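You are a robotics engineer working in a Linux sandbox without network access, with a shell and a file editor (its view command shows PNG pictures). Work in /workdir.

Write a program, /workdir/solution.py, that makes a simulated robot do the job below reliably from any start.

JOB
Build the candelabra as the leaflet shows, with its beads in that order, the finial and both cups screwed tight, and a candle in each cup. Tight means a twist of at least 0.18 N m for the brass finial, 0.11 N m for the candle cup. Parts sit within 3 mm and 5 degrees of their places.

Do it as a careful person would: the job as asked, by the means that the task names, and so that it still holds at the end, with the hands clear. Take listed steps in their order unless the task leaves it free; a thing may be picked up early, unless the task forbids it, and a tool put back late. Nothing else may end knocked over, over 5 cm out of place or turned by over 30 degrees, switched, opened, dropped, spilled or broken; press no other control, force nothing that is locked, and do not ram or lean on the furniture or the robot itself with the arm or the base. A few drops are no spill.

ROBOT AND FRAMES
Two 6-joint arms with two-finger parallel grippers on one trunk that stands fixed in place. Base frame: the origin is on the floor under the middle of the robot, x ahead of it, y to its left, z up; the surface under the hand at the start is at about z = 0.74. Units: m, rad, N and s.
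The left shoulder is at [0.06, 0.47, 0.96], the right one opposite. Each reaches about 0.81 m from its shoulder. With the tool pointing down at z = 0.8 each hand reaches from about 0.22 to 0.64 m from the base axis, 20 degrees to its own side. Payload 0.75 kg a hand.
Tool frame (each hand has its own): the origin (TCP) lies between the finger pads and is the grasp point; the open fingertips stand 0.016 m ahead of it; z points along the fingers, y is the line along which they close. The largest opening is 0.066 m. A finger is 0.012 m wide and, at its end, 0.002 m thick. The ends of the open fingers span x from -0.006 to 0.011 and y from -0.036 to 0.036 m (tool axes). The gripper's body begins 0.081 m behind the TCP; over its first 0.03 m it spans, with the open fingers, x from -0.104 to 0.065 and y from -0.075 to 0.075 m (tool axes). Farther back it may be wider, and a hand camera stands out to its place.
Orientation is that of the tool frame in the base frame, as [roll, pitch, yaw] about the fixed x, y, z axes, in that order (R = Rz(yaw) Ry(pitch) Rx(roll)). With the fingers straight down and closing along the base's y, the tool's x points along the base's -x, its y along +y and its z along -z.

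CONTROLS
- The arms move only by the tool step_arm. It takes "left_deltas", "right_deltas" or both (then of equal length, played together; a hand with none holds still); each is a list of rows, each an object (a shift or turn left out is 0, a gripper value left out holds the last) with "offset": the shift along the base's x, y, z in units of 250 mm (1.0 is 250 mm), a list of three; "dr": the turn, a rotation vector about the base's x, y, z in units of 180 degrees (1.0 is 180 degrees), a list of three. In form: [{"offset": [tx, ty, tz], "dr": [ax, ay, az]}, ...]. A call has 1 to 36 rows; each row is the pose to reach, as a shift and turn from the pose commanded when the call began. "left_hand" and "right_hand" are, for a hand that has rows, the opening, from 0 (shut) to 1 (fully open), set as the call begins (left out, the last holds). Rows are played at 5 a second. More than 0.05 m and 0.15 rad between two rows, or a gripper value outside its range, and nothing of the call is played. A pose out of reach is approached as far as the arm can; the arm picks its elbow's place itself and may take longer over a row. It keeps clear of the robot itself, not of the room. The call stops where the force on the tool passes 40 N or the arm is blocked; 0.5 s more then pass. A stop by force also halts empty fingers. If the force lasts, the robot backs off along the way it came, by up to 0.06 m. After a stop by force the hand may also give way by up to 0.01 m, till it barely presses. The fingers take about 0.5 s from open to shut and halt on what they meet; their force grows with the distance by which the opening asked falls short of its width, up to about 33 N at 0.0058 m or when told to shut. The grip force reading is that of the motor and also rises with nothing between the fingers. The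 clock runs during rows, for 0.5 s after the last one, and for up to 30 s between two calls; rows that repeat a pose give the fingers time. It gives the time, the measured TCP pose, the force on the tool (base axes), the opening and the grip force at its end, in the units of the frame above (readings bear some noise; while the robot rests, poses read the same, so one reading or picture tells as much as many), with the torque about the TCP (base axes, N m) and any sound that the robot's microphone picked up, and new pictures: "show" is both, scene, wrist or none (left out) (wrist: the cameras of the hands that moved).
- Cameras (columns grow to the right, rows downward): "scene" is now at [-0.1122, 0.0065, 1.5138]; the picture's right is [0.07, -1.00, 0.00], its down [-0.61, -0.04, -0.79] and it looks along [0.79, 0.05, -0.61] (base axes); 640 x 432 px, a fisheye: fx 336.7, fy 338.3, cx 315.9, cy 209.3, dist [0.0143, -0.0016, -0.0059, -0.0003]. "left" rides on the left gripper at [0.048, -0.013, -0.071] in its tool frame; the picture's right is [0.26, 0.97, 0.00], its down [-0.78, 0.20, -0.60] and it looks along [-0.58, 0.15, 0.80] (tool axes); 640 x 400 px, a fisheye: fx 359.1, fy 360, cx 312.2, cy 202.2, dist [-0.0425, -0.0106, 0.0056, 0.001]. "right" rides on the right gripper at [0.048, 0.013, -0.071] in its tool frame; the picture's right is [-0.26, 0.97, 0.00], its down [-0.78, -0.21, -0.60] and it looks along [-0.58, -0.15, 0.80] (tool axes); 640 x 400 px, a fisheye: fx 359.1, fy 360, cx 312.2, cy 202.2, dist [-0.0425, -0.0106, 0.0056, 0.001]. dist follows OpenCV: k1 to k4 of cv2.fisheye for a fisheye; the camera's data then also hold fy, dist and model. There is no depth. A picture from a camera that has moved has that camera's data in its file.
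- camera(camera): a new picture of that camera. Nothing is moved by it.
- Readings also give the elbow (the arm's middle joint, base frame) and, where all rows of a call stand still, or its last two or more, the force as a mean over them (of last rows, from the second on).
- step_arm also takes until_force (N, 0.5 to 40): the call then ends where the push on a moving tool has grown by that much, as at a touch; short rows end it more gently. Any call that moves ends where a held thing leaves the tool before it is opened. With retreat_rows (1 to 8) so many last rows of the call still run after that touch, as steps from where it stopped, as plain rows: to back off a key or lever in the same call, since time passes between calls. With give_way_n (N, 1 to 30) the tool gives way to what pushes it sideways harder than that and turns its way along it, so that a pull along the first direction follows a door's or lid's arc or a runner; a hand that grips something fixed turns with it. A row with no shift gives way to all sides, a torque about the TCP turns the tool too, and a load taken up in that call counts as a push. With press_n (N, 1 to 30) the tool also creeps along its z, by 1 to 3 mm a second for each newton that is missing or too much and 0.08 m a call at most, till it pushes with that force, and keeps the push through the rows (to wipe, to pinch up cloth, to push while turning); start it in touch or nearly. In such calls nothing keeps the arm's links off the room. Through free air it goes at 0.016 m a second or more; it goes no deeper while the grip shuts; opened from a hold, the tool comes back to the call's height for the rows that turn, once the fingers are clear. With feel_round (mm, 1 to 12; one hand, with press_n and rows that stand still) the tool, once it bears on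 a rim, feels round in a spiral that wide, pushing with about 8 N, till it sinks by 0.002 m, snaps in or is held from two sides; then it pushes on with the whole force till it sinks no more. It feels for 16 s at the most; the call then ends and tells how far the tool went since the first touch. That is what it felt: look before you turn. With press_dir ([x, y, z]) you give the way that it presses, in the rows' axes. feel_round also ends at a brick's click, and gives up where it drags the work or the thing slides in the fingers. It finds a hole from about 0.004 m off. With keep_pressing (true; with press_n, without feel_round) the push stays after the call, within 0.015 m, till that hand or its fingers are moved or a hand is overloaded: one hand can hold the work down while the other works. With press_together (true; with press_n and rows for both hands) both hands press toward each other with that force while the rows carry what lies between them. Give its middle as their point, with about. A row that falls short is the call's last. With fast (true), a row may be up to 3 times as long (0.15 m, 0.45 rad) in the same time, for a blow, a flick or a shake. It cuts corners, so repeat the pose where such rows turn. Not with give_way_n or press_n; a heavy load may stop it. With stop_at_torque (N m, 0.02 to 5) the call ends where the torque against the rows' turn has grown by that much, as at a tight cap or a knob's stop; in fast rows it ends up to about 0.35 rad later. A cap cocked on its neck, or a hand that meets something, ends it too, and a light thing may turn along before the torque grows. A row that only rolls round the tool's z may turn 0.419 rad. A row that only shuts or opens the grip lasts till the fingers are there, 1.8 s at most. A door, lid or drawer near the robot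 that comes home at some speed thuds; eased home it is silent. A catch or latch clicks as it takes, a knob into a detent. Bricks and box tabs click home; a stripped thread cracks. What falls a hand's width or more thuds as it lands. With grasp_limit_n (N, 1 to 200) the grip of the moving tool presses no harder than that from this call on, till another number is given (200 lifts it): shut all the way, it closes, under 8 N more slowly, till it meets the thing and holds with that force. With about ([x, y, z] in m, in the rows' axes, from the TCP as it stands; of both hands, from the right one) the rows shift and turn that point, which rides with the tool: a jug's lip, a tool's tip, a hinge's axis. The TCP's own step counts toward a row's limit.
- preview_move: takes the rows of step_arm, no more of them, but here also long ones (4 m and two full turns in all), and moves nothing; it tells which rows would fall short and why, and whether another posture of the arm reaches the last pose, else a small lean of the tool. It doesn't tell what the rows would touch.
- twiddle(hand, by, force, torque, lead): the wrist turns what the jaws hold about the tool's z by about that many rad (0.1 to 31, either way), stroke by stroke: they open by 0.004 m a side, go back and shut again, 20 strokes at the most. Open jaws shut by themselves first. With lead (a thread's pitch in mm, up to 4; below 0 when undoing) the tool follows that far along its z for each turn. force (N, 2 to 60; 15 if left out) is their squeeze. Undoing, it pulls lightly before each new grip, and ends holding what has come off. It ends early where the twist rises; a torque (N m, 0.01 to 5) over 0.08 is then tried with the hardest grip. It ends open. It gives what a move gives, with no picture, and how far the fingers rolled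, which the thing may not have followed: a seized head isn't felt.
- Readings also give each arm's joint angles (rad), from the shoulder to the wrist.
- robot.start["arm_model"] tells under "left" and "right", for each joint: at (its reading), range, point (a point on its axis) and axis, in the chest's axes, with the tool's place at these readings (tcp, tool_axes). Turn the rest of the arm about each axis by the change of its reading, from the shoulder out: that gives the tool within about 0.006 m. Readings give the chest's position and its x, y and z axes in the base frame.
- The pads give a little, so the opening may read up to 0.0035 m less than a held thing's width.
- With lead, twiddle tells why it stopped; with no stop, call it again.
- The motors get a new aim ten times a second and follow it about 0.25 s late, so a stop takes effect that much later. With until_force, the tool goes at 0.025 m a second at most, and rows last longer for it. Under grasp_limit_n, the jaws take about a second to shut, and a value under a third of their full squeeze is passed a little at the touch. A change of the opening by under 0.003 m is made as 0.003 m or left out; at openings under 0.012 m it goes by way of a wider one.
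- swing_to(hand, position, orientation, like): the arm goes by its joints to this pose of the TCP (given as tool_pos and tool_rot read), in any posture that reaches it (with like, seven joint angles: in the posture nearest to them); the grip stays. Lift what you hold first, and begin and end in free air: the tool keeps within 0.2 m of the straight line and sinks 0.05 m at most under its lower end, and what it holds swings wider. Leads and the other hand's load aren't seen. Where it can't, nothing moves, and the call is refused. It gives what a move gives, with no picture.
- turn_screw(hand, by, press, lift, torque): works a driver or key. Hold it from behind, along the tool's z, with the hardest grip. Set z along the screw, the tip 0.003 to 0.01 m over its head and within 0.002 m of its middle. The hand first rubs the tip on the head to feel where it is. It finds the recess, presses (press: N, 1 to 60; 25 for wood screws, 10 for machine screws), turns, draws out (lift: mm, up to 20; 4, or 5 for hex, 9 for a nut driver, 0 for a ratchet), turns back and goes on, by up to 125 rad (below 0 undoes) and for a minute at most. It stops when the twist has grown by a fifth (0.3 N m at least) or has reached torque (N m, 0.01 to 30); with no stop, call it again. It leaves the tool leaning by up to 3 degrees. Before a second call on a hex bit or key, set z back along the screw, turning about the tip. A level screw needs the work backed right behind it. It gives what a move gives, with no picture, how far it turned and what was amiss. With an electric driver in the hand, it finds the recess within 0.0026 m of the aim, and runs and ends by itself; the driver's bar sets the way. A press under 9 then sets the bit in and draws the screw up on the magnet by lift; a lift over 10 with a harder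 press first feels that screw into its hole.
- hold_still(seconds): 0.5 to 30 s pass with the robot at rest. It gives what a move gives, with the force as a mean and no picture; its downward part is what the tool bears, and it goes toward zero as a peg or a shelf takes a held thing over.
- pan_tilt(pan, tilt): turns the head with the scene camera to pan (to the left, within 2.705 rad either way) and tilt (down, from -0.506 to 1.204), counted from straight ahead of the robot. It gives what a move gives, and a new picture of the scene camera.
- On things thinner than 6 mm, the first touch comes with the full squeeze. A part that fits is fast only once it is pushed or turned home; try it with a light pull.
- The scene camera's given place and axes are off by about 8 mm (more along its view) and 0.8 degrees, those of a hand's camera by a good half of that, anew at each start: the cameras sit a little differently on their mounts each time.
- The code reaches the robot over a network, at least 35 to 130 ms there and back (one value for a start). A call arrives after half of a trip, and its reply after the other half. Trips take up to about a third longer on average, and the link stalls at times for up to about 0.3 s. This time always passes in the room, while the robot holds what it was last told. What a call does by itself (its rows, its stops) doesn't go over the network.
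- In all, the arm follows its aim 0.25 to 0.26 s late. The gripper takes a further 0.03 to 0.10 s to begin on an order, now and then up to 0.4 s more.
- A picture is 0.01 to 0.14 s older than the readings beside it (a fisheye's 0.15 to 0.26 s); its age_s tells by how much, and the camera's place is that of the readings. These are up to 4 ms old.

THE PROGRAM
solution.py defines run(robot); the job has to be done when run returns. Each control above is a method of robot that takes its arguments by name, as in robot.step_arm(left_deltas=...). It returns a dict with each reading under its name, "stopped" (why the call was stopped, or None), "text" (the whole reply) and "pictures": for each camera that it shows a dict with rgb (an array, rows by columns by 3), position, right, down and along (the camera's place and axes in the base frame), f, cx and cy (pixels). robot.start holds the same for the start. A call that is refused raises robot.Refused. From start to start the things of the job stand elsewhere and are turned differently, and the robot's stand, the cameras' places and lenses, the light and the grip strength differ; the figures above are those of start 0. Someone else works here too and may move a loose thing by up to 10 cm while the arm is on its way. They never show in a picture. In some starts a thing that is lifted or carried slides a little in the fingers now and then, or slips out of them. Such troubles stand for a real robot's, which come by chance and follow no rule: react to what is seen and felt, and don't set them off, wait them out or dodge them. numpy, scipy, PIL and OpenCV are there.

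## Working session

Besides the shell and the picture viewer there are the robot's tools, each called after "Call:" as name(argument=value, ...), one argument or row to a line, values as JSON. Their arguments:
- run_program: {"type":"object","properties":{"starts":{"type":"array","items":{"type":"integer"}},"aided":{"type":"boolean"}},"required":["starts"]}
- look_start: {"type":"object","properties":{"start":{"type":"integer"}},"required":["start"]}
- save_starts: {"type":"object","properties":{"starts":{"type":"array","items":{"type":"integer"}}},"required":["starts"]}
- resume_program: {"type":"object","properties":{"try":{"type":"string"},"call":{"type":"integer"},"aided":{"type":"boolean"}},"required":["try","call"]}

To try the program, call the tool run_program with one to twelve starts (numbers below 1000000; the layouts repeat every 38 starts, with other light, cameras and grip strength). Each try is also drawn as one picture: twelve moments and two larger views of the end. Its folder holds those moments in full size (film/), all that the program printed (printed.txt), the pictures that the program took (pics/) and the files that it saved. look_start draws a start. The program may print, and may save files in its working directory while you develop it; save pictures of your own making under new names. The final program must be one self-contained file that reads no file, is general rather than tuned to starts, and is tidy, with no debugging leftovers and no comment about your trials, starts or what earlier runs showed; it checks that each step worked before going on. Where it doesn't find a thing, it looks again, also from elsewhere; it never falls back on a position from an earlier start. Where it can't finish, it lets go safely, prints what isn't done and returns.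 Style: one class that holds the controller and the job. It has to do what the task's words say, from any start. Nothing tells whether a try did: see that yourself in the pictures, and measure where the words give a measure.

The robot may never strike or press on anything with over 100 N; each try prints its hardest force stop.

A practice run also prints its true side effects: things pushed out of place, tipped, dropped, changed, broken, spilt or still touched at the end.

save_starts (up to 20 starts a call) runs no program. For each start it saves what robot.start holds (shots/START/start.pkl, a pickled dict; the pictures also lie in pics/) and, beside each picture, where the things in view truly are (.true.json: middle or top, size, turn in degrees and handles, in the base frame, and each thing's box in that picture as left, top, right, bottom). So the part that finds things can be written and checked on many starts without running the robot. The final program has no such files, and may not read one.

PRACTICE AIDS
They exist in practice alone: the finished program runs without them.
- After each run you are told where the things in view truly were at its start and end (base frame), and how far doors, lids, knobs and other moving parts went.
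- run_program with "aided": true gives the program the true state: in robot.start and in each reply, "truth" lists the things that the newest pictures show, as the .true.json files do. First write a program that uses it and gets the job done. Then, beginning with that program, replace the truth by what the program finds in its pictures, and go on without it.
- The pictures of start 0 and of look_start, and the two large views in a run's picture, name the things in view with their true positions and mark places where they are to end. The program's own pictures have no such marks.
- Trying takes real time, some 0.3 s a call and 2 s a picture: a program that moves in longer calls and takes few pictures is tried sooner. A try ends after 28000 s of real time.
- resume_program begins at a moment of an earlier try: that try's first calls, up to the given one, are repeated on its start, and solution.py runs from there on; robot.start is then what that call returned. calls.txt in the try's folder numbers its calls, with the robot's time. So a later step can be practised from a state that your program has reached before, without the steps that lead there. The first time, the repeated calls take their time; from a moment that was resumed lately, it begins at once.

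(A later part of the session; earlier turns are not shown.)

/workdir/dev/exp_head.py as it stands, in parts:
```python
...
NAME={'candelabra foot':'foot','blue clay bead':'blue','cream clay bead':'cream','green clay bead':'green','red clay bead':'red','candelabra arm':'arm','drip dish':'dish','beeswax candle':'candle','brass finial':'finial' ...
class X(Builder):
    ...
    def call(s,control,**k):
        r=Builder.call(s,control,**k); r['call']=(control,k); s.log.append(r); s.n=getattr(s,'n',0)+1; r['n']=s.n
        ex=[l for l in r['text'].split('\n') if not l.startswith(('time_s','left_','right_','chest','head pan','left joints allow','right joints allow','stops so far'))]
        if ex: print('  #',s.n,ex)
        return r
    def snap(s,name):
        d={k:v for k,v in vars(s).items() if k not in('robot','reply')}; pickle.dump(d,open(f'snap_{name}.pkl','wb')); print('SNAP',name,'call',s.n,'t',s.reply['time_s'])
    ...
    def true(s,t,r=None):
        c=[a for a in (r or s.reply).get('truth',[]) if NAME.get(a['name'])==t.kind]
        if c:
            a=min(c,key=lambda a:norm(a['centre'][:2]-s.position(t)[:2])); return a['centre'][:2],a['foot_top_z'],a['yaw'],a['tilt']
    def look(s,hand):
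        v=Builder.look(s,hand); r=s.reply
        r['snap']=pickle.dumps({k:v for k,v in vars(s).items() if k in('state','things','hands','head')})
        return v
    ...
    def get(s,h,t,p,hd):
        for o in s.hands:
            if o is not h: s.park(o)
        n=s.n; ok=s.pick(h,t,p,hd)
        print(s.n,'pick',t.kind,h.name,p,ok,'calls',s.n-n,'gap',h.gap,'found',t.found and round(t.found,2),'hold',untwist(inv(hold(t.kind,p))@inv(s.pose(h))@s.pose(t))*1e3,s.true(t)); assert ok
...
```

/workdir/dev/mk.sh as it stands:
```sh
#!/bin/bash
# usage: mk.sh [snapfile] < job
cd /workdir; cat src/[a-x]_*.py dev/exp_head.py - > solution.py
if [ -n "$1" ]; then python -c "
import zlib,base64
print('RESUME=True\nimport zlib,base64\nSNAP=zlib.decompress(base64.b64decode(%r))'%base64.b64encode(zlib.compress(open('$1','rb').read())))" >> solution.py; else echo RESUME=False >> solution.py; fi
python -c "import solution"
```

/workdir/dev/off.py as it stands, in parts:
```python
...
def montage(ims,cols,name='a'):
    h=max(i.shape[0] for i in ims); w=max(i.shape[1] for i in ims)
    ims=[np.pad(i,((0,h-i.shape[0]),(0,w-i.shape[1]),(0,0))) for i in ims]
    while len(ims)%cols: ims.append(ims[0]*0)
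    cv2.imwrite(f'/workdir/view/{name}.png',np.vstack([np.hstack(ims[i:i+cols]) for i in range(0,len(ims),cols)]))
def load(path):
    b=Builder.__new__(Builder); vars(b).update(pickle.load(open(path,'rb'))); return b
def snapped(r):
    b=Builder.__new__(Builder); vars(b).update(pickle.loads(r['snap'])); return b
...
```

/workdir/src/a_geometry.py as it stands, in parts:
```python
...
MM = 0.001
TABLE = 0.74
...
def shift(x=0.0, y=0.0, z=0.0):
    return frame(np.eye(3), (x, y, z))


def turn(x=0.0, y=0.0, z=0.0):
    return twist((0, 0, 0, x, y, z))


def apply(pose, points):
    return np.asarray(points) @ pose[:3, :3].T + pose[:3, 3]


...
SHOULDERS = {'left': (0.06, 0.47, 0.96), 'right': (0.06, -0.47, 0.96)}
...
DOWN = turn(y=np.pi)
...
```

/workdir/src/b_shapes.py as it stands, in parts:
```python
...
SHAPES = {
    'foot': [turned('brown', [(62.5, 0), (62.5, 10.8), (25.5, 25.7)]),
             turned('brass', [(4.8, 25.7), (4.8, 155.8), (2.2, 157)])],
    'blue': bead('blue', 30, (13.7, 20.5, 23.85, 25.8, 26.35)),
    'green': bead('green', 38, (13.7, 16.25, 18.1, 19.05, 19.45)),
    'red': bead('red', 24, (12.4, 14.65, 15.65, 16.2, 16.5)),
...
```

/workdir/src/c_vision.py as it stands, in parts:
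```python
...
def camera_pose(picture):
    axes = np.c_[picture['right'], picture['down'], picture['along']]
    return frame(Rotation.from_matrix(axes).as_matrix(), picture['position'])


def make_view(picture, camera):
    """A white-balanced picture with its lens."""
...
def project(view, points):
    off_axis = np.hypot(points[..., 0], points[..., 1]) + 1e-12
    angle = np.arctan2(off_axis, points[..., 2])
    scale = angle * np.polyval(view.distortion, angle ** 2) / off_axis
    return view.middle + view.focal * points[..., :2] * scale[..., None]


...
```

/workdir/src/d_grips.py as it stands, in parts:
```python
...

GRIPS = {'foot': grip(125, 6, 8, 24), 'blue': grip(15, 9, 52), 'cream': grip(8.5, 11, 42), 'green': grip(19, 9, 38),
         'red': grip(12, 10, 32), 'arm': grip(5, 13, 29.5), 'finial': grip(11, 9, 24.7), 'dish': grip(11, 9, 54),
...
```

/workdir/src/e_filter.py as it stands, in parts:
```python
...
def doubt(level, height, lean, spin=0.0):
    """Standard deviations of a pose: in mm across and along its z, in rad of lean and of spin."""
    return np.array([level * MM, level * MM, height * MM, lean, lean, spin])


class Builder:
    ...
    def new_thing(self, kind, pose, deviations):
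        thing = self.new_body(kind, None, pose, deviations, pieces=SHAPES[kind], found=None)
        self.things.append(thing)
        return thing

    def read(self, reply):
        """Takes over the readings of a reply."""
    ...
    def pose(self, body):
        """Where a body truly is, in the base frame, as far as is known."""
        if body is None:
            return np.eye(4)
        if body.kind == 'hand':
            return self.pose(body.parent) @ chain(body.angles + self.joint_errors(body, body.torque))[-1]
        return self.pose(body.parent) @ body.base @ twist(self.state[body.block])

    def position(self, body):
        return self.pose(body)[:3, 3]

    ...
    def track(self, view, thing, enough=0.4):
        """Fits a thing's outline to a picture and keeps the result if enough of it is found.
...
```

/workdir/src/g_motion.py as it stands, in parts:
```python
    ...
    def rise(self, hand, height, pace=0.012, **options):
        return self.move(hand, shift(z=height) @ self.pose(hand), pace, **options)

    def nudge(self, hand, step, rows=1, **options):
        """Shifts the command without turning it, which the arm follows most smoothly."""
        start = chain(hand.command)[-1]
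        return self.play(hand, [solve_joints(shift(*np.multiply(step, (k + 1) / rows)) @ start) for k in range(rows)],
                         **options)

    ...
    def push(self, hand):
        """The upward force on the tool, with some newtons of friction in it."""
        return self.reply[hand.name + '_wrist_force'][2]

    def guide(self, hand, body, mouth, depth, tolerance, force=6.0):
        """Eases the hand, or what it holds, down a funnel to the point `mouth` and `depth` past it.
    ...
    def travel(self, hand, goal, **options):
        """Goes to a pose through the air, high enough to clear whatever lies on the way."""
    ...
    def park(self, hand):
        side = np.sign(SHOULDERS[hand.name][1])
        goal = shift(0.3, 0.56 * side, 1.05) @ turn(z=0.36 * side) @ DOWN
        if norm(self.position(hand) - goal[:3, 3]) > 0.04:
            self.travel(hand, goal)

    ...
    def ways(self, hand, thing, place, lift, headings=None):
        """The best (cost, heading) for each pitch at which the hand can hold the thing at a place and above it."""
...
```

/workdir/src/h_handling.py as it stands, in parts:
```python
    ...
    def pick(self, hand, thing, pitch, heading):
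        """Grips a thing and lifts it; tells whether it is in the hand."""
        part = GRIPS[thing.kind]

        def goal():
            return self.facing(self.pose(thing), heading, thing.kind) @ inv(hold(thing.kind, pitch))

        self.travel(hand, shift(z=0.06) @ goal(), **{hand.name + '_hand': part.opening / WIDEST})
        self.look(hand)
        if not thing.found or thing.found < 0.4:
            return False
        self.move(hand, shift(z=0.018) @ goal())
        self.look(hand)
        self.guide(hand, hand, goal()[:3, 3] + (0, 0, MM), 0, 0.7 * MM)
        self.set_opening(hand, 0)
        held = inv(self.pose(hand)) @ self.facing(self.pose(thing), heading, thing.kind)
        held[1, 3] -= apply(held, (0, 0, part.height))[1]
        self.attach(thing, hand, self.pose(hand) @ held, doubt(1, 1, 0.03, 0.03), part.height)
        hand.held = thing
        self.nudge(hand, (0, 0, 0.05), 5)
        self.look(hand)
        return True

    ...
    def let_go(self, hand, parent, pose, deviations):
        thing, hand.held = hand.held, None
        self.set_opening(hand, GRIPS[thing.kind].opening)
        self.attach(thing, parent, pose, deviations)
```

Call:
resume_program(
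  try="019_start13",
  call=590,
  aided=true,
)

```text
start 13: the program ran to its end; ended at 798 s after 82 calls; force stops 0; side effects: none; picture: runs/020_start13/film.png
truly, at the start (base frame, m): candelabra foot middle [0.421, 0.073, 0.818], turned -54.0 degrees; blue clay bead middle [0.259, 0.467, 0.755], turned -84.0 degrees; cream clay bead middle [0.311, 0.224, 0.748], turned -178.0 degrees; green clay bead middle [0.494, 0.215, 0.759], turned -60.0 degrees; candelabra arm middle [0.378, 0.439, 0.75], turned -101.0 degrees; red clay bead middle [0.505, 0.315, 0.752], turned -90.0 degrees; drip dish middle [0.273, -0.118, 0.746], turned 121.0 degrees; beeswax candle middle [0.462, -0.193, 0.795], turned -104.0 degrees; drip dish middle [0.272, -0.028, 0.746], turned 177.0 degrees; beeswax candle middle [0.445, -0.261, 0.795], turned -104.0 degrees; brass finial middle [0.497, -0.064, 0.756], turned 116.0 degrees; candle cup middle [0.272, 0.12, 0.757], turned -49.0 degrees; candle cup middle [0.336, -0.24, 0.757], turned -8.0 degrees; candle block middle [0.454, -0.227, 0.753], turned -104.0 degrees; arm rest middle [0.404, 0.318, 0.747], turned -92.0 degrees; leaflet middle [0.678, 0.01, 0.873], turned -102.0 degrees
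truly, at the end (base frame, m): candelabra foot middle [0.418, 0.073, 0.818], turned -60.0 degrees; blue clay bead middle [0.418, 0.074, 0.783], turned -137.0 degrees; cream clay bead middle [0.418, 0.074, 0.806], turned -98.0 degrees; green clay bead middle [0.418, 0.073, 0.833], turned -30.0 degrees; candelabra arm middle [0.418, 0.073, 0.862], turned 34.0 degrees; red clay bead middle [0.418, 0.073, 0.872], turned -128.0 degrees; drip dish middle [0.349, 0.025, 0.866], turned 20.0 degrees; beeswax candle middle [0.348, 0.026, 0.928], turned -78.0 degrees; drip dish middle [0.49, 0.121, 0.866], turned 150.0 degrees; beeswax candle middle [0.442, -0.265, 0.795], turned -102.0 degrees; brass finial middle [0.418, 0.073, 0.899], turned 153.0 degrees; candle cup middle [0.348, 0.026, 0.881], turned -15.0 degrees; candle cup middle [0.336, -0.24, 0.757], turned -8.0 degrees; leaflet middle [0.678, 0.01, 0.873], turned -102.0 degrees; candle block middle [0.449, -0.231, 0.753], turned -102.0 degrees; arm rest middle [0.404, 0.318, 0.747], turned -92.0 degrees
[-0.08, -0.05, 0.22] 22.1
[-0.05, -0.06, 0.17]
[-0.06, -0.03, 0.14]
[-0.06, 0.02, 0.15]
[-0.05, 0.0, 0.13]
623 pick candle right 0.35 True calls 23 gap 0.0198 found 0.82 hold [  2.3   0.3  -1.6   6.8 -34.1  -0.8] ([0.456, -0.197], [0.775, 0.874], -104.0, 1)
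628 over [-2.6 -3.   9.2  0.7  5.6] [-0.7, -1.0, 0.8] -0.04 0.0198 0.01 ([0.345, 0.021], [0.907, 1.005], -78.0, 0) arm ([0.418, 0.073], [0.852, 0.873], 35.0, 0)
SNAP candleover call 628 t 762.0
660 in False [  0.4   2.  -19.4  -3.6   1.1] [2.1, 4.3, 11.4] -0.04 0.0198 0.01 ([0.349, 0.026], [0.879, 0.977], -78.0, 1) arm ([0.418, 0.073], [0.852, 0.873], 35.0, 0)
663 push [  0.7   2.1 -20.   -4.1  -0.4] [1.7, 3.1, 12.2] -0.03 0.0198 0.02 ([0.349, 0.026], [0.879, 0.977], -78.0, 1) arm ([0.418, 0.073], [0.852, 0.873], 34.0, 0)
665 push [  1.2   2.9 -19.2  -6.5  -4.8] [0.4, 2.8, 12.8] -0.04 0.0198 0.02 ([0.349, 0.026], [0.879, 0.977], -78.0, 1) arm ([0.418, 0.073], [0.852, 0.873], 34.0, 0)
667 push [  1.4   3.3 -20.   -8.5  -8.2] [0.6, 3.5, 13.1] 0.0 0.0198 0.02 ([0.349, 0.027], [0.879, 0.977], -78.0, 1) arm ([0.418, 0.073], [0.852, 0.873], 34.0, 0)
669 push [  1.6   3.6 -19.5 -11.4 -13.5] [2.2, 4.9, 14.8] -0.01 0.0198 0.02 ([0.349, 0.027], [0.879, 0.977], -78.0, 1) arm ([0.418, 0.073], [0.852, 0.873], 34.0, 0)
after 0.7092647047622347 [ 0.   0.4  3.2 -4.3 14.5  0. ] ([0.348, 0.026], [0.879, 0.977], -78.0, 0)
```

```bash
cd /workdir && cat > /tmp/s.py <<'E'
exec(open('/workdir/dev/off.py').read())
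for run in ('009','016','018','019','020'):
    L=pickle.load(open(glob.glob(f'/workdir/runs/{run}*/log.pkl')[0],'rb')); o=[]
    for i,r in enumerate(L):
        for h in ('left','right'):
            if 'call' in r and r['call'][1].get(h+'_hand')==0: o.append((r['n'],h[0],r[h+'_finger_gap'],[x[h+'_finger_force'] for x in L[i:i+2]]))
    print(run,o[:6])
L=pickle.load(open(glob.glob(f'/workdir/runs/018*/log.pkl')[0],'rb')); ims=[]
for r in L:
  if 'snap' in r and r['n'] in range(504,522):
    b=snapped(r); h=b.hands[0]; v=make_view(r['pictures']['left'],h.camera); t=[t for t in b.things if t.kind=='cup'][0]
    T=inv(b.pose(h.camera))@b.pose(t); c=project(v,apply(T,(0,0,.022))).astype(int); Z=4
    im=cv2.resize(np.clip(v.rgb[...,::-1]**.7*260,0,255).astype(np.uint8),None,fx=Z,fy=Z,interpolation=cv2.INTER_CUBIC); a=np.linspace(0,6.28,30)
    for z,col in ((.011,(255,0,0)),(.015,(0,255,0)),(.034,(255,0,255))):
        for p in project(v,apply(T,np.c_[.0115*np.cos(a),.0115*np.sin(a),z+0*a])): cv2.circle(im,tuple(((p+.5)*Z).astype(int)),1,col,-1)
    ims.append(im[(c[1]-62)*Z:(c[1]+62)*Z,(c[0]-62)*Z:(c[0]+62)*Z][::-1,::-1])
montage(ims,3)
E
python /tmp/s.py
```

```text
009 [(30, 'l', 0.0528, [22.1, 21.6]), (54, 'l', 0.0426, [21.8, 21.3]), (85, 'l', 0.0387, [22.0, 22.6]), (114, 'l', 0.0294, [21.7, 21.8]), (141, 'l', 0.0323, [21.9, 22.0])]
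016 [(238, 'l', 0.0253, [21.8, 21.7]), (247, 'l', 0.0253, [21.7, 22.5]), (298, 'l', 0.0256, [22.0, 22.0]), (323, 'l', 0.0253, [21.9, 22.3]), (357, 'l', 0.025, [22.0, 22.0]), (363, 'l', 0.025, [22.2, 22.2])]
018 [(419, 'r', 0.0547, [22.2, 22.1]), (465, 'l', 0.0544, [22.2, 21.9]), (519, 'l', 0.0288, [22.5, 21.7])]
019 [(555, 'l', 0.0288, [21.8, 22.2]), (569, 'l', 0.0285, [22.4, 21.5]), (576, 'l', 0.0285, [21.7, 22.0]), (582, 'l', 0.0285, [22.0, 21.7]), (588, 'l', 0.0285, [21.9, 22.3])]
020 [(621, 'r', 0.0198, [22.3, 21.5])]
```

View /workdir/view/a.png

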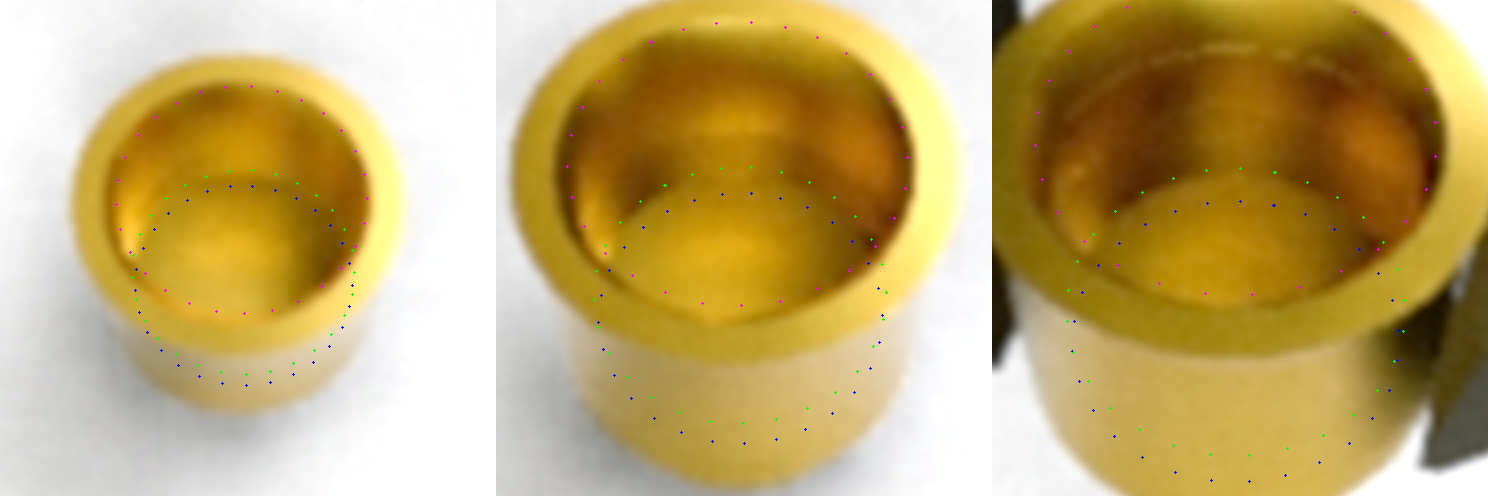

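```bash
cd /workdir && cat >> dev/exp_head.py <<'E'
LOOKOUTS=((.3,.42,1.05,0,0),(.3,.14,1.03,0,-.1),(.42,.15,1.0,1.3,0),(.36,.2,.97,-.8,.4),(.5,.2,1.02,-1.6,0),(.52,.42,1.02,-1.2,0))
def begin(s):
    for h in s.hands: s.park(h)
    r=s.call('pan_tilt',pan=0,tilt=.8)
    for k in SHAPES:
        for t in r['truth']:
            if NAME.get(t['name'])==k: s.new_thing(k,shift(*t['centre'][:2],t['foot_top_z'][0])@turn(z=np.radians(t['yaw'])),doubt(6,6,.07,.05) if k=='arm' else doubt(6,.5,.03) if k=='candle' else doubt(6,.1,.001,.05*(k=='block')))
    s.head.base=camera_pose(r['pictures']['scene']); v=make_view(r['pictures']['scene'],s.head)
    for t in s.things: s.track(v,t)
    for h in s.hands:
        g=np.sign(SHOULDERS[h.name][1])
        for x,y,z,hd,p in LOOKOUTS:
            s.travel(h,shift(x,y*g,z)@turn(z=hd*g)@turn(y=-p)@DOWN); s.look(h)
        s.park(h)
E
dev/mk.sh <<'E'
def job(s,robot):
    begin(s); s.snap('begin'); t=s.things[0]; P=s.pose(t); o=[]
    for h in s.hands:
        a=s.ways(h,t,P,.06); o+=[(a[p][0]+abs(p),h,p,a[p][1]) for p in a]
    _,h,p,hd=min(o,key=lambda x:x[0]); s.get(h,t,p,hd); print(s.reply[h.name+'_wrist_force'],s.reply[h.name+'_finger_force'],s.position(t)*1e3)
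    s.nudge(h,(0,0,.03),3); s.look(h); print(t.found,s.position(t)*1e3,s.true(t),s.reply[h.name+'_wrist_force'])
    s.call('hold_still',seconds=5); s.look(h); print(t.found,s.position(t)*1e3,s.true(t))
    s.guide(h,t,P[:3,3],6*MM,4*MM); s.let_go(h,None,shift(*s.position(t)[:2],TABLE),doubt(4,.1,.001)); s.rise(h,.07); s.look(h); print(t.found,s.position(t)*1e3,s.true(t))
E
```

```text
(no output)
```

Call:
run_program(
  starts=[0,9,10,14,21,27,31,34],
  aided=true,
)

```text
start 0: the program ran to its end; ended at 95 s after 65 calls; force stops 0; side effects: none; picture: runs/021_start0/film.png
truly, at the start (base frame, m): candelabra foot middle [0.581, -0.116, 0.818], turned 168.0 degrees; blue clay bead middle [0.353, -0.04, 0.755], turned 140.0 degrees; cream clay bead middle [0.446, 0.027, 0.748], turned -23.0 degrees; green clay bead middle [0.36, 0.04, 0.759], turned -32.0 degrees; candelabra arm middle [0.406, 0.195, 0.75], turned 101.0 degrees; red clay bead middle [0.331, 0.194, 0.752], turned -98.0 degrees; drip dish middle [0.373, -0.124, 0.746], turned -89.0 degrees; beeswax candle middle [0.57, -0.271, 0.795], turned -85.0 degrees; drip dish middle [0.457, -0.271, 0.746], turned -138.0 degrees; beeswax candle middle [0.576, -0.34, 0.795], turned -85.0 degrees; brass finial middle [0.564, 0.336, 0.756], turned -47.0 degrees; candle cup middle [0.45, -0.046, 0.757], turned -59.0 degrees; candle cup middle [0.486, -0.361, 0.757], turned -138.0 degrees; candle block middle [0.573, -0.305, 0.753], turned -85.0 degrees; arm rest middle [0.595, 0.19, 0.747], turned -90.0 degrees
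truly, at the end (base frame, m): candelabra foot middle [0.581, -0.116, 0.818], turned 168.0 degrees; blue clay bead middle [0.353, -0.04, 0.755], turned 140.0 degrees; cream clay bead middle [0.446, 0.027, 0.748], turned -23.0 degrees; green clay bead middle [0.36, 0.04, 0.759], turned -32.0 degrees; candelabra arm middle [0.406, 0.195, 0.75], turned 101.0 degrees; red clay bead middle [0.331, 0.194, 0.752], turned -98.0 degrees; drip dish middle [0.373, -0.124, 0.746], turned -89.0 degrees; beeswax candle middle [0.57, -0.271, 0.795], turned -85.0 degrees; drip dish middle [0.457, -0.271, 0.746], turned -138.0 degrees; beeswax candle middle [0.576, -0.34, 0.795], turned -85.0 degrees; brass finial middle [0.564, 0.336, 0.756], turned -47.0 degrees; candle cup middle [0.45, -0.046, 0.757], turned -59.0 degrees; candle cup middle [0.486, -0.361, 0.757], turned -138.0 degrees; leaflet middle [0.795, -0.081, 0.873], turned -89.0 degrees; candle block middle [0.573, -0.305, 0.753], turned -85.0 degrees; arm rest middle [0.595, 0.19, 0.747], turned -90.0 degrees
SNAP begin call 31 t 56.2
46 pick foot right 0.5 True calls 15 gap 0.009 found 0.74 hold [  4.7  -0.    0.1   1.  -34.2  -4.8] ([0.574, -0.122], [0.75, 0.914], 168.0, 2)
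[-1.0, -0.8, -9.6] 33.0 [ 571.4 -124.8  754.3]
0.7290490375013869 [ 573.2 -125.   777.2] ([0.576, -0.121], [0.772, 0.938], 168.0, 3) [0.1, 0.5, -10.2]
0.7394827653192934 [ 574.9 -124.   781. ] ([0.577, -0.121], [0.777, 0.941], 168.0, 3)
0.9977181794381241 [ 581.3 -117.3  740. ] ([0.581, -0.116], [0.74, 0.897], 168.0, 0)

start 9: the program ran to its end; ended at 105 s after 78 calls; force stops 0; side effects: none; picture: runs/021_start9/film.png
truly, at the start (base frame, m): candelabra foot middle [0.575, -0.036, 0.818], turned -38.0 degrees; blue clay bead middle [0.359, 0.289, 0.755], turned -146.0 degrees; cream clay bead middle [0.438, 0.176, 0.748], turned -105.0 degrees; green clay bead middle [0.418, 0.39, 0.759], turned -58.0 degrees; candelabra arm middle [0.542, 0.366, 0.759], turned -62.0 degrees; red clay bead middle [0.613, 0.119, 0.752], turned 107.0 degrees; drip dish middle [0.408, 0.011, 0.746], turned 116.0 degrees; beeswax candle middle [0.615, -0.276, 0.795], turned -96.0 degrees; drip dish middle [0.49, -0.219, 0.746], turned 115.0 degrees; beeswax candle middle [0.608, -0.346, 0.795], turned -96.0 degrees; brass finial middle [0.718, 0.162, 0.756], turned -176.0 degrees; candle cup middle [0.417, -0.343, 0.757], turned -118.0 degrees; candle cup middle [0.356, -0.095, 0.757], turned -71.0 degrees; arm rest middle [0.571, 0.248, 0.747], turned -96.0 degrees; candle block middle [0.612, -0.311, 0.753], turned -96.0 degrees
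truly, at the end (base frame, m): candelabra foot middle [0.576, -0.038, 0.818], turned -42.0 degrees; blue clay bead middle [0.359, 0.289, 0.755], turned -146.0 degrees; cream clay bead middle [0.438, 0.176, 0.748], turned -105.0 degrees; green clay bead middle [0.418, 0.39, 0.759], turned -58.0 degrees; candelabra arm middle [0.542, 0.366, 0.759], turned -62.0 degrees; red clay bead middle [0.613, 0.119, 0.752], turned 107.0 degrees; drip dish middle [0.408, 0.011, 0.746], turned 116.0 degrees; beeswax candle middle [0.615, -0.276, 0.795], turned -96.0 degrees; drip dish middle [0.49, -0.219, 0.746], turned 115.0 degrees; beeswax candle middle [0.608, -0.346, 0.795], turned -96.0 degrees; brass finial middle [0.718, 0.162, 0.756], turned -176.0 degrees; candle cup middle [0.417, -0.343, 0.757], turned -118.0 degrees; candle cup middle [0.356, -0.095, 0.757], turned -71.0 degrees; leaflet middle [0.822, -0.094, 0.873], turned -81.0 degrees; candle block middle [0.612, -0.311, 0.753], turned -96.0 degrees; arm rest middle [0.571, 0.248, 0.747], turned -96.0 degrees
SNAP begin call 31 t 56.4
49 pick foot right 0.65 True calls 18 gap 0.009 found 0.75 hold [  7.5  -0.5   1.2  -3.1 -55.3   2.4] ([0.569, -0.044], [0.745, 0.905], -41.0, 1)
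[-3.9, -3.3, -8.9] 30.4 [568.6 -46.7 746.3]
0.7627913611605595 [569.1 -46.3 767.2] ([0.57, -0.043], [0.765, 0.926], -41.0, 2) [-0.4, -0.5, -10.8]
0.7539358092115854 [570.1 -45.2 771.5] ([0.571, -0.042], [0.769, 0.93], -41.0, 2)
None [577.3 -37.7 740. ] ([0.576, -0.038], [0.74, 0.897], -42.0, 0)

start 10: the program ran to its end; ended at 98 s after 67 calls; force stops 0; side effects: none; picture: runs/021_start10/film.png
truly, at the start (base frame, m): candelabra foot middle [0.373, -0.044, 0.818], turned 133.0 degrees; blue clay bead middle [0.554, -0.067, 0.755], turned 146.0 degrees; cream clay bead middle [0.403, 0.124, 0.748], turned 25.0 degrees; green clay bead middle [0.514, 0.322, 0.759], turned 131.0 degrees; candelabra arm middle [0.653, 0.264, 0.75], turned 85.0 degrees; red clay bead middle [0.613, -0.14, 0.752], turned -92.0 degrees; drip dish middle [0.373, -0.367, 0.746], turned -92.0 degrees; beeswax candle middle [0.543, -0.309, 0.795], turned -77.0 degrees; drip dish middle [0.665, -0.348, 0.746], turned 87.0 degrees; beeswax candle middle [0.558, -0.378, 0.795], turned -77.0 degrees; brass finial middle [0.532, 0.027, 0.756], turned -132.0 degrees; candle cup middle [0.635, 0.015, 0.757], turned -152.0 degrees; candle cup middle [0.543, -0.171, 0.757], turned 124.0 degrees; candle block middle [0.55, -0.344, 0.753], turned -77.0 degrees; arm rest middle [0.595, 0.19, 0.747], turned -90.0 degrees
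truly, at the end (base frame, m): candelabra foot middle [0.373, -0.044, 0.818], turned 133.0 degrees; blue clay bead middle [0.554, -0.067, 0.755], turned 146.0 degrees; cream clay bead middle [0.403, 0.124, 0.748], turned 25.0 degrees; green clay bead middle [0.514, 0.322, 0.759], turned 131.0 degrees; candelabra arm middle [0.653, 0.264, 0.75], turned 85.0 degrees; red clay bead middle [0.613, -0.14, 0.752], turned -92.0 degrees; drip dish middle [0.373, -0.367, 0.746], turned -92.0 degrees; beeswax candle middle [0.543, -0.309, 0.795], turned -77.0 degrees; drip dish middle [0.665, -0.348, 0.746], turned 87.0 degrees; beeswax candle middle [0.558, -0.378, 0.795], turned -77.0 degrees; brass finial middle [0.532, 0.027, 0.756], turned -132.0 degrees; candle cup middle [0.635, 0.015, 0.757], turned -152.0 degrees; candle cup middle [0.543, -0.171, 0.757], turned 124.0 degrees; arm rest middle [0.595, 0.19, 0.747], turned -90.0 degrees; candle block middle [0.55, -0.344, 0.753], turned -77.0 degrees; leaflet middle [0.818, -0.065, 0.873], turned -88.0 degrees
SNAP begin call 31 t 57.4
52 pick foot right 0.0 True calls 21 gap 0.0091 found 0.51 hold [  3.   -0.1   1.4  -1.3 -17.   -7.4] ([0.371, -0.047], [0.764, 0.926], 133.0, 2)
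[-3.6, -4.6, -9.3] 24.6 [367.5 -48.4 767.2]
0.5089110470651629 [368.4 -47.5 793.4] ([0.372, -0.045], [0.79, 0.953], 133.0, 2) [-2.2, -3.7, -10.0]
0.5044738490698162 [369.1 -46.4 795.8] ([0.372, -0.045], [0.793, 0.954], 133.0, 2)
0.6900786902669235 [371.6 -44.  740. ] ([0.373, -0.044], [0.74, 0.897], 133.0, 0)

start 14: the program ran to its end; ended at 98 s after 66 calls; force stops 0; side effects: none; picture: runs/021_start14/film.png
truly, at the start (base frame, m): candelabra foot middle [0.343, 0.159, 0.818], turned -64.0 degrees; blue clay bead middle [0.28, 0.487, 0.755], turned -177.0 degrees; cream clay bead middle [0.38, 0.329, 0.748], turned -24.0 degrees; green clay bead middle [0.497, 0.306, 0.759], turned -97.0 degrees; candelabra arm middle [0.523, 0.48, 0.764], turned -77.0 degrees; red clay bead middle [0.357, 0.492, 0.752], turned -99.0 degrees; drip dish middle [0.389, -0.237, 0.746], turned -74.0 degrees; beeswax candle middle [0.542, -0.082, 0.795], turned -121.0 degrees; drip dish middle [0.406, -0.133, 0.746], turned 134.0 degrees; beeswax candle middle [0.506, -0.142, 0.795], turned -121.0 degrees; brass finial middle [0.468, 0.235, 0.756], turned -102.0 degrees; candle cup middle [0.342, 0.0, 0.757], turned -25.0 degrees; candle cup middle [0.519, 0.083, 0.757], turned -140.0 degrees; arm rest middle [0.52, 0.43, 0.747], turned -63.0 degrees; candle block middle [0.524, -0.112, 0.753], turned -121.0 degrees; leaflet middle [0.731, 0.215, 0.873], turned -94.0 degrees
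truly, at the end (base frame, m): candelabra foot middle [0.341, 0.161, 0.818], turned -63.0 degrees; blue clay bead middle [0.28, 0.487, 0.755], turned -177.0 degrees; cream clay bead middle [0.38, 0.329, 0.748], turned -24.0 degrees; green clay bead middle [0.497, 0.306, 0.759], turned -97.0 degrees; candelabra arm middle [0.523, 0.48, 0.764], turned -77.0 degrees; red clay bead middle [0.357, 0.492, 0.752], turned -99.0 degrees; drip dish middle [0.389, -0.237, 0.746], turned -74.0 degrees; beeswax candle middle [0.542, -0.082, 0.795], turned -121.0 degrees; drip dish middle [0.406, -0.133, 0.746], turned 134.0 degrees; beeswax candle middle [0.506, -0.142, 0.795], turned -121.0 degrees; brass finial middle [0.468, 0.235, 0.756], turned -102.0 degrees; candle cup middle [0.342, 0.0, 0.757], turned -25.0 degrees; candle cup middle [0.519, 0.083, 0.757], turned -140.0 degrees; candle block middle [0.524, -0.112, 0.753], turned -121.0 degrees; arm rest middle [0.52, 0.43, 0.747], turned -63.0 degrees; leaflet middle [0.731, 0.215, 0.873], turned -94.0 degrees
SNAP begin call 31 t 58.4
48 pick foot left 0.0 True calls 17 gap 0.0091 found 0.57 hold [  3.1   0.2   3.3   2.4 -19.6   1.4] ([0.338, 0.164], [0.762, 0.927], -64.0, 3)
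[1.5, -0.1, -10.4] 33.2 [337.7 166.9 765.9]
0.5660093580607958 [339.6 164.8 795.5] ([0.34, 0.161], [0.792, 0.956], -64.0, 3) [-0.1, -1.1, -10.5]
0.5645916856017593 [340.1 163.3 798.5] ([0.341, 0.16], [0.795, 0.958], -64.0, 3)
0.7875482186124735 [342.5 160.8 740. ] ([0.341, 0.161], [0.74, 0.897], -63.0, 0)

start 21: the program ran to its end; ended at 97 s after 63 calls; force stops 0; side effects: none; picture: runs/021_start21/film.png
truly, at the start (base frame, m): candelabra foot middle [0.258, -0.044, 0.818], turned -133.0 degrees; blue clay bead middle [0.292, 0.309, 0.755], turned 6.0 degrees; cream clay bead middle [0.203, 0.332, 0.748], turned -115.0 degrees; green clay bead middle [0.226, 0.2, 0.759], turned 43.0 degrees; candelabra arm middle [0.504, 0.159, 0.76], turned -102.0 degrees; red clay bead middle [0.314, 0.139, 0.752], turned -96.0 degrees; drip dish middle [0.449, -0.03, 0.746], turned 87.0 degrees; beeswax candle middle [0.526, -0.203, 0.795], turned -63.0 degrees; drip dish middle [0.409, -0.165, 0.746], turned -103.0 degrees; beeswax candle middle [0.558, -0.265, 0.795], turned -63.0 degrees; brass finial middle [0.436, 0.081, 0.756], turned 143.0 degrees; candle cup middle [0.48, -0.114, 0.757], turned -110.0 degrees; candle cup middle [0.334, -0.381, 0.757], turned 74.0 degrees; candle block middle [0.542, -0.234, 0.753], turned -63.0 degrees; arm rest middle [0.495, 0.253, 0.747], turned -82.0 degrees; leaflet middle [0.678, 0.074, 0.873], turned -96.0 degrees
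truly, at the end (base frame, m): candelabra foot middle [0.258, -0.045, 0.818], turned -132.0 degrees; blue clay bead middle [0.292, 0.309, 0.755], turned 6.0 degrees; cream clay bead middle [0.203, 0.332, 0.748], turned -115.0 degrees; green clay bead middle [0.226, 0.2, 0.759], turned 43.0 degrees; candelabra arm middle [0.504, 0.159, 0.76], turned -102.0 degrees; red clay bead middle [0.314, 0.139, 0.752], turned -96.0 degrees; drip dish middle [0.449, -0.03, 0.746], turned 87.0 degrees; beeswax candle middle [0.526, -0.203, 0.795], turned -63.0 degrees; drip dish middle [0.409, -0.165, 0.746], turned -103.0 degrees; beeswax candle middle [0.558, -0.265, 0.795], turned -63.0 degrees; brass finial middle [0.436, 0.081, 0.756], turned 143.0 degrees; candle cup middle [0.48, -0.114, 0.757], turned -110.0 degrees; candle cup middle [0.334, -0.381, 0.757], turned 74.0 degrees; candle block middle [0.542, -0.234, 0.753], turned -63.0 degrees; arm rest middle [0.495, 0.253, 0.747], turned -82.0 degrees; leaflet middle [0.678, 0.074, 0.873], turned -96.0 degrees
SNAP begin call 31 t 58.1
44 pick foot right 0.0 True calls 13 gap 0.009 found 0.51 hold [ 1.7 -0.2  0.6 -1.7 -9.1  3.8] ([0.254, -0.052], [0.754, 0.919], -132.0, 3)
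[0.2, 0.6, -10.4] 33.0 [251.3 -55.9 759. ]
0.5110021397686139 [252.5 -53.6 788.9] ([0.255, -0.05], [0.785, 0.95], -132.0, 3) [-0.3, 1.3, -9.5]
0.5031189354200136 [253.3 -51.7 791.9] ([0.256, -0.049], [0.789, 0.952], -132.0, 3)
0.7466174059925805 [257.9 -44.7 740. ] ([0.258, -0.045], [0.74, 0.897], -132.0, 0)

start 27: the program ran to its end; ended at 99 s after 69 calls; force stops 0; side effects: none; picture: runs/021_start27/film.png
truly, at the start (base frame, m): candelabra foot middle [0.525, -0.061, 0.818], turned 76.0 degrees; blue clay bead middle [0.575, 0.119, 0.755], turned -166.0 degrees; cream clay bead middle [0.581, 0.394, 0.748], turned -80.0 degrees; green clay bead middle [0.429, 0.197, 0.759], turned 157.0 degrees; candelabra arm middle [0.674, 0.263, 0.753], turned 1.0 degrees; red clay bead middle [0.36, 0.248, 0.752], turned -112.0 degrees; drip dish middle [0.407, -0.38, 0.746], turned 29.0 degrees; beeswax candle middle [0.537, -0.262, 0.795], turned -83.0 degrees; drip dish middle [0.396, -0.072, 0.746], turned 166.0 degrees; beeswax candle middle [0.545, -0.332, 0.795], turned -83.0 degrees; brass finial middle [0.506, 0.116, 0.756], turned 93.0 degrees; candle cup middle [0.406, 0.117, 0.757], turned 154.0 degrees; candle cup middle [0.721, -0.35, 0.757], turned 13.0 degrees; candle block middle [0.541, -0.297, 0.753], turned -83.0 degrees; arm rest middle [0.607, 0.237, 0.747], turned -104.0 degrees
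truly, at the end (base frame, m): candelabra foot middle [0.526, -0.06, 0.818], turned 76.0 degrees; blue clay bead middle [0.575, 0.119, 0.755], turned -166.0 degrees; cream clay bead middle [0.581, 0.394, 0.748], turned -80.0 degrees; green clay bead middle [0.429, 0.197, 0.759], turned 157.0 degrees; candelabra arm middle [0.674, 0.263, 0.753], turned 1.0 degrees; red clay bead middle [0.36, 0.248, 0.752], turned -112.0 degrees; drip dish middle [0.407, -0.38, 0.746], turned 29.0 degrees; beeswax candle middle [0.537, -0.262, 0.795], turned -83.0 degrees; drip dish middle [0.396, -0.072, 0.746], turned 166.0 degrees; beeswax candle middle [0.545, -0.332, 0.795], turned -83.0 degrees; brass finial middle [0.506, 0.116, 0.756], turned 93.0 degrees; candle cup middle [0.406, 0.117, 0.757], turned 154.0 degrees; candle cup middle [0.721, -0.35, 0.757], turned 13.0 degrees; leaflet middle [0.788, -0.076, 0.873], turned -104.0 degrees; candle block middle [0.541, -0.297, 0.753], turned -83.0 degrees; arm rest middle [0.607, 0.237, 0.747], turned -104.0 degrees
SNAP begin call 31 t 56.8
50 pick foot right 0.5 True calls 19 gap 0.009 found 0.74 hold [  6.2   0.3   0.7   3.1 -41.3  -7.6] ([0.52, -0.065], [0.753, 0.917], 76.0, 2)
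[-3.2, -3.3, -9.2] 33.3 [518.6 -68.6 756.9]
0.745876070733313 [518.9 -68.1 778.6] ([0.521, -0.064], [0.774, 0.94], 76.0, 3) [-1.3, -1.2, -10.5]
0.7463320982004279 [520.9 -66.6 782.9] ([0.523, -0.063], [0.779, 0.944], 76.0, 3)
0.9923419940721736 [526.1 -61.5 740. ] ([0.526, -0.06], [0.74, 0.897], 76.0, 0)

start 31: the program ran to its end; ended at 111 s after 81 calls; force stops 0; side effects: none; picture: runs/021_start31/film.png
truly, at the start (base frame, m): candelabra foot middle [0.45, 0.144, 0.818], turned -5.0 degrees; blue clay bead middle [0.605, 0.065, 0.755], turned -1.0 degrees; cream clay bead middle [0.385, 0.508, 0.748], turned -133.0 degrees; green clay bead middle [0.378, 0.261, 0.759], turned 63.0 degrees; candelabra arm middle [0.595, 0.244, 0.764], turned 78.0 degrees; red clay bead middle [0.378, 0.411, 0.752], turned -53.0 degrees; drip dish middle [0.693, -0.174, 0.746], turned 151.0 degrees; beeswax candle middle [0.538, -0.013, 0.795], turned -85.0 degrees; drip dish middle [0.482, -0.216, 0.746], turned 47.0 degrees; beeswax candle middle [0.543, -0.083, 0.795], turned -85.0 degrees; brass finial middle [0.451, 0.404, 0.756], turned -32.0 degrees; candle cup middle [0.421, -0.029, 0.757], turned 151.0 degrees; candle cup middle [0.429, 0.029, 0.757], turned 146.0 degrees; candle block middle [0.54, -0.048, 0.753], turned -85.0 degrees
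truly, at the end (base frame, m): candelabra foot middle [0.449, 0.145, 0.818], turned -6.0 degrees; blue clay bead middle [0.605, 0.065, 0.755], turned -1.0 degrees; cream clay bead middle [0.385, 0.508, 0.748], turned -133.0 degrees; green clay bead middle [0.378, 0.261, 0.759], turned 63.0 degrees; candelabra arm middle [0.595, 0.244, 0.764], turned 78.0 degrees; red clay bead middle [0.378, 0.411, 0.752], turned -53.0 degrees; drip dish middle [0.693, -0.174, 0.746], turned 151.0 degrees; beeswax candle middle [0.538, -0.013, 0.795], turned -85.0 degrees; drip dish middle [0.482, -0.216, 0.746], turned 47.0 degrees; beeswax candle middle [0.543, -0.083, 0.795], turned -85.0 degrees; brass finial middle [0.451, 0.404, 0.756], turned -32.0 degrees; candle cup middle [0.421, -0.029, 0.757], turned 151.0 degrees; candle cup middle [0.429, 0.029, 0.757], turned 146.0 degrees; candle block middle [0.54, -0.048, 0.753], turned -85.0 degrees; arm rest middle [0.595, 0.307, 0.747], turned -81.0 degrees; leaflet middle [0.834, 0.107, 0.873], turned -84.0 degrees
SNAP begin call 31 t 58.6
60 pick foot left 0.0 True calls 29 gap 0.009 found 0.58 hold [  3.8  -0.4   2.   -2.9 -14.3   1.6] ([0.444, 0.149], [0.757, 0.922], -6.0, 3)
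[0.2, -1.2, -10.9] 32.6 [441.1 149.7 761.1]
0.5600828465281245 [441.8 149.  788.1] ([0.445, 0.148], [0.784, 0.949], -6.0, 3) [1.8, -1.1, -11.3]
0.5728017289527507 [443.  147.8 791.7] ([0.446, 0.147], [0.788, 0.952], -6.0, 3)
0.7736595610867079 [449.1 143.5 740. ] ([0.449, 0.145], [0.74, 0.897], -6.0, 0)

start 34: the program ran to its end; ended at 98 s after 64 calls; force stops 0; side effects: none; picture: runs/021_start34/film.png
truly, at the start (base frame, m): candelabra foot middle [0.47, 0.158, 0.818], turned 97.0 degrees; blue clay bead middle [0.418, 0.015, 0.755], turned -167.0 degrees; cream clay bead middle [0.433, 0.356, 0.748], turned 137.0 degrees; green clay bead middle [0.506, 0.358, 0.759], turned 9.0 degrees; candelabra arm middle [0.656, 0.44, 0.753], turned -136.0 degrees; red clay bead middle [0.325, 0.364, 0.752], turned 151.0 degrees; drip dish middle [0.347, 0.137, 0.746], turned 179.0 degrees; beeswax candle middle [0.663, -0.046, 0.795], turned -91.0 degrees; drip dish middle [0.578, -0.046, 0.746], turned -31.0 degrees; beeswax candle middle [0.662, -0.116, 0.795], turned -91.0 degrees; brass finial middle [0.618, 0.232, 0.756], turned 26.0 degrees; candle cup middle [0.525, -0.118, 0.757], turned -178.0 degrees; candle cup middle [0.67, -0.234, 0.757], turned 112.0 degrees; arm rest middle [0.6, 0.377, 0.747], turned -87.0 degrees; candle block middle [0.663, -0.081, 0.753], turned -91.0 degrees
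truly, at the end (base frame, m): candelabra foot middle [0.47, 0.158, 0.818], turned 97.0 degrees; blue clay bead middle [0.418, 0.015, 0.755], turned -167.0 degrees; cream clay bead middle [0.433, 0.356, 0.748], turned 137.0 degrees; green clay bead middle [0.506, 0.358, 0.759], turned 9.0 degrees; candelabra arm middle [0.656, 0.44, 0.753], turned -136.0 degrees; red clay bead middle [0.325, 0.364, 0.752], turned 151.0 degrees; drip dish middle [0.347, 0.137, 0.746], turned 179.0 degrees; beeswax candle middle [0.663, -0.046, 0.795], turned -91.0 degrees; drip dish middle [0.578, -0.046, 0.746], turned -31.0 degrees; beeswax candle middle [0.662, -0.116, 0.795], turned -91.0 degrees; brass finial middle [0.618, 0.232, 0.756], turned 26.0 degrees; candle cup middle [0.525, -0.118, 0.757], turned -178.0 degrees; candle cup middle [0.67, -0.234, 0.757], turned 112.0 degrees; arm rest middle [0.6, 0.377, 0.747], turned -87.0 degrees; candle block middle [0.663, -0.081, 0.753], turned -91.0 degrees; leaflet middle [0.826, 0.08, 0.873], turned -85.0 degrees
SNAP begin call 31 t 58.8
44 pick foot left 0.0 True calls 13 gap 0.0093 found 0.58 hold [  4.3   0.   -0.2   0.4 -24.5  -3.8] ([0.467, 0.161], [0.762, 0.925], 96.0, 2)
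[-3.7, 3.4, -8.8] 21.2 [464.7 163.2 764.9]
0.5840370368723594 [465.2 163.1 790.4] ([0.468, 0.16], [0.786, 0.952], 96.0, 3) [-2.7, 1.2, -9.8]
0.5729673780298505 [467.2 162.2 793.7] ([0.47, 0.16], [0.79, 0.954], 96.0, 2)
0.7724144040842055 [470.2 158.6 740. ] ([0.47, 0.158], [0.74, 0.897], 97.0, 0)
```

```bash
cd /workdir && sed -i "s/'foot': grip(125, 6, 8, 24)/'foot': grip(82, 6, 9, 24)/" src/d_grips.py && python - <<'E'
p='/workdir/src/h_handling.py'; s=open(p).read()
s=s.replace("""        self.nudge(hand, (0, 0, 0.05), 5)
""","""        if thing.kind != 'foot':
            self.nudge(hand, (0, 0, 0.05), 5)
""")
open(p,'w').write(s)
E
dev/mk.sh runs/021_start0/snap_begin.pkl <<'E'
def job(s,robot):
    t=s.things[0]; P=s.pose(t); h=s.hands[1]; site=np.array([.485,-.16])
    a=s.ways(h,t,P,.08); print(a); p=min(a,key=lambda p:a[p][0]+abs(p)); s.get(h,t,p,a[p][1])
    for k in range(12):
        miss=site-s.position(t)[:2]
        if norm(miss)<.005: break
        s.nudge(h,np.append(miss*min(1,.025/norm(miss)),(s.push(h)+3)/2000),4); r=s.reply; tr=robot.camera(camera='right')
        print(s.position(t)*1e3,r['right_wrist_force'],r['right_torque'],h.gap,s.true(t,tr))
    s.let_go(h,None,shift(*s.position(t)[:2],TABLE),doubt(6,.1,.001)); s.rise(h,.1); s.look(h); print(t.found,s.position(t)*1e3,s.true(t))
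E
```

```text
(no output)
```

Call:
resume_program(
  try="021_start0",
  call=31,
  aided=true,
)

```text
start 0: the program ran to its end; ended at 89 s after 34 calls; force stops 0; side effects: none; picture: runs/022_start0/film.png
truly, at the start (base frame, m): candelabra foot middle [0.581, -0.116, 0.818], turned 168.0 degrees; blue clay bead middle [0.353, -0.04, 0.755], turned 140.0 degrees; cream clay bead middle [0.446, 0.027, 0.748], turned -23.0 degrees; green clay bead middle [0.36, 0.04, 0.759], turned -32.0 degrees; candelabra arm middle [0.406, 0.195, 0.75], turned 101.0 degrees; red clay bead middle [0.331, 0.194, 0.752], turned -98.0 degrees; drip dish middle [0.373, -0.124, 0.746], turned -89.0 degrees; beeswax candle middle [0.57, -0.271, 0.795], turned -85.0 degrees; drip dish middle [0.457, -0.271, 0.746], turned -138.0 degrees; beeswax candle middle [0.576, -0.34, 0.795], turned -85.0 degrees; brass finial middle [0.564, 0.336, 0.756], turned -47.0 degrees; candle cup middle [0.45, -0.046, 0.757], turned -59.0 degrees; candle cup middle [0.486, -0.361, 0.757], turned -138.0 degrees; candle block middle [0.573, -0.305, 0.753], turned -85.0 degrees; arm rest middle [0.595, 0.19, 0.747], turned -90.0 degrees
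truly, at the end (base frame, m): candelabra foot middle [0.485, -0.158, 0.818], turned 167.0 degrees; blue clay bead middle [0.353, -0.04, 0.755], turned 140.0 degrees; cream clay bead middle [0.446, 0.027, 0.748], turned -23.0 degrees; green clay bead middle [0.36, 0.04, 0.759], turned -32.0 degrees; candelabra arm middle [0.406, 0.195, 0.75], turned 101.0 degrees; red clay bead middle [0.331, 0.194, 0.752], turned -98.0 degrees; drip dish middle [0.373, -0.124, 0.746], turned -89.0 degrees; beeswax candle middle [0.57, -0.271, 0.795], turned -85.0 degrees; drip dish middle [0.457, -0.271, 0.746], turned -138.0 degrees; beeswax candle middle [0.576, -0.34, 0.795], turned -85.0 degrees; brass finial middle [0.564, 0.336, 0.756], turned -47.0 degrees; candle cup middle [0.45, -0.046, 0.757], turned -59.0 degrees; candle cup middle [0.486, -0.361, 0.757], turned -138.0 degrees; candle block middle [0.573, -0.305, 0.753], turned -85.0 degrees; leaflet middle [0.795, -0.081, 0.873], turned -89.0 degrees; arm rest middle [0.595, 0.19, 0.747], turned -90.0 degrees
{0.35: (np.float64(0.4680349881925101), np.float64(0.595004267989601)), 0.5: (np.float64(0.011961414699402326), np.float64(0.595004267989601)), 0.65: (np.float64(0.500766111586433), np.float64(-0.03331426272835758)), 0.8: (np.float64(0.6759955019868509), np.float64(-0.3474735280873369))}
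52 pick foot right 0.5 True calls 21 gap 0.009 found 0.78 hold [  0.5  -0.1  -0.8   1.1 -11.4   2. ] ([0.581, -0.116], [0.74, 0.897], 168.0, 0)
[ 563.3 -126.8  740.3] [12.1, 6.0, 1.3] [-0.13, 0.17, 0.02] 0.0093 ([0.563, -0.126], [0.74, 0.897], 168.0, 0)
[ 539.6 -138.   740.1] [12.0, 5.7, -0.2] [-0.05, 0.12, 0.02] 0.009 ([0.54, -0.136], [0.74, 0.897], 168.0, 0)
[ 514.5 -148.5  739.1] [10.7, 5.5, -1.6] [-0.04, 0.09, 0.03] 0.009 ([0.516, -0.146], [0.74, 0.897], 168.0, 0)
[ 490.9 -156.9  739.6] [8.9, 5.4, -1.7] [-0.09, 0.14, -0.01] 0.009 ([0.492, -0.155], [0.74, 0.897], 168.0, 0)
[ 483.2 -159.6  739.8] [9.0, 5.5, -3.6] [0.1, -0.04, -0.09] 0.009 ([0.485, -0.158], [0.74, 0.897], 167.0, 0)
0.9926885292795029 [ 484.6 -159.3  740. ] ([0.485, -0.158], [0.74, 0.897], 167.0, 0)
```

```bash
cd /workdir && cat > /tmp/s.py <<'E'
exec(open('/workdir/dev/off.py').read())
L=pickle.load(open('/workdir/runs/021_start31/log.pkl','rb'))
ims=[]
for r in L[1:32]:
    for c,p in r['pictures'].items():
        im=p['rgb'][...,::-1]; ims.append(cv2.resize(np.ascontiguousarray(im if c=='scene' else im[::-1,::-1]),None,fx=.72,fy=.72,interpolation=cv2.INTER_AREA))
montage(ims[1:],3)
E
python /tmp/s.py
```

```text
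(no output)
```

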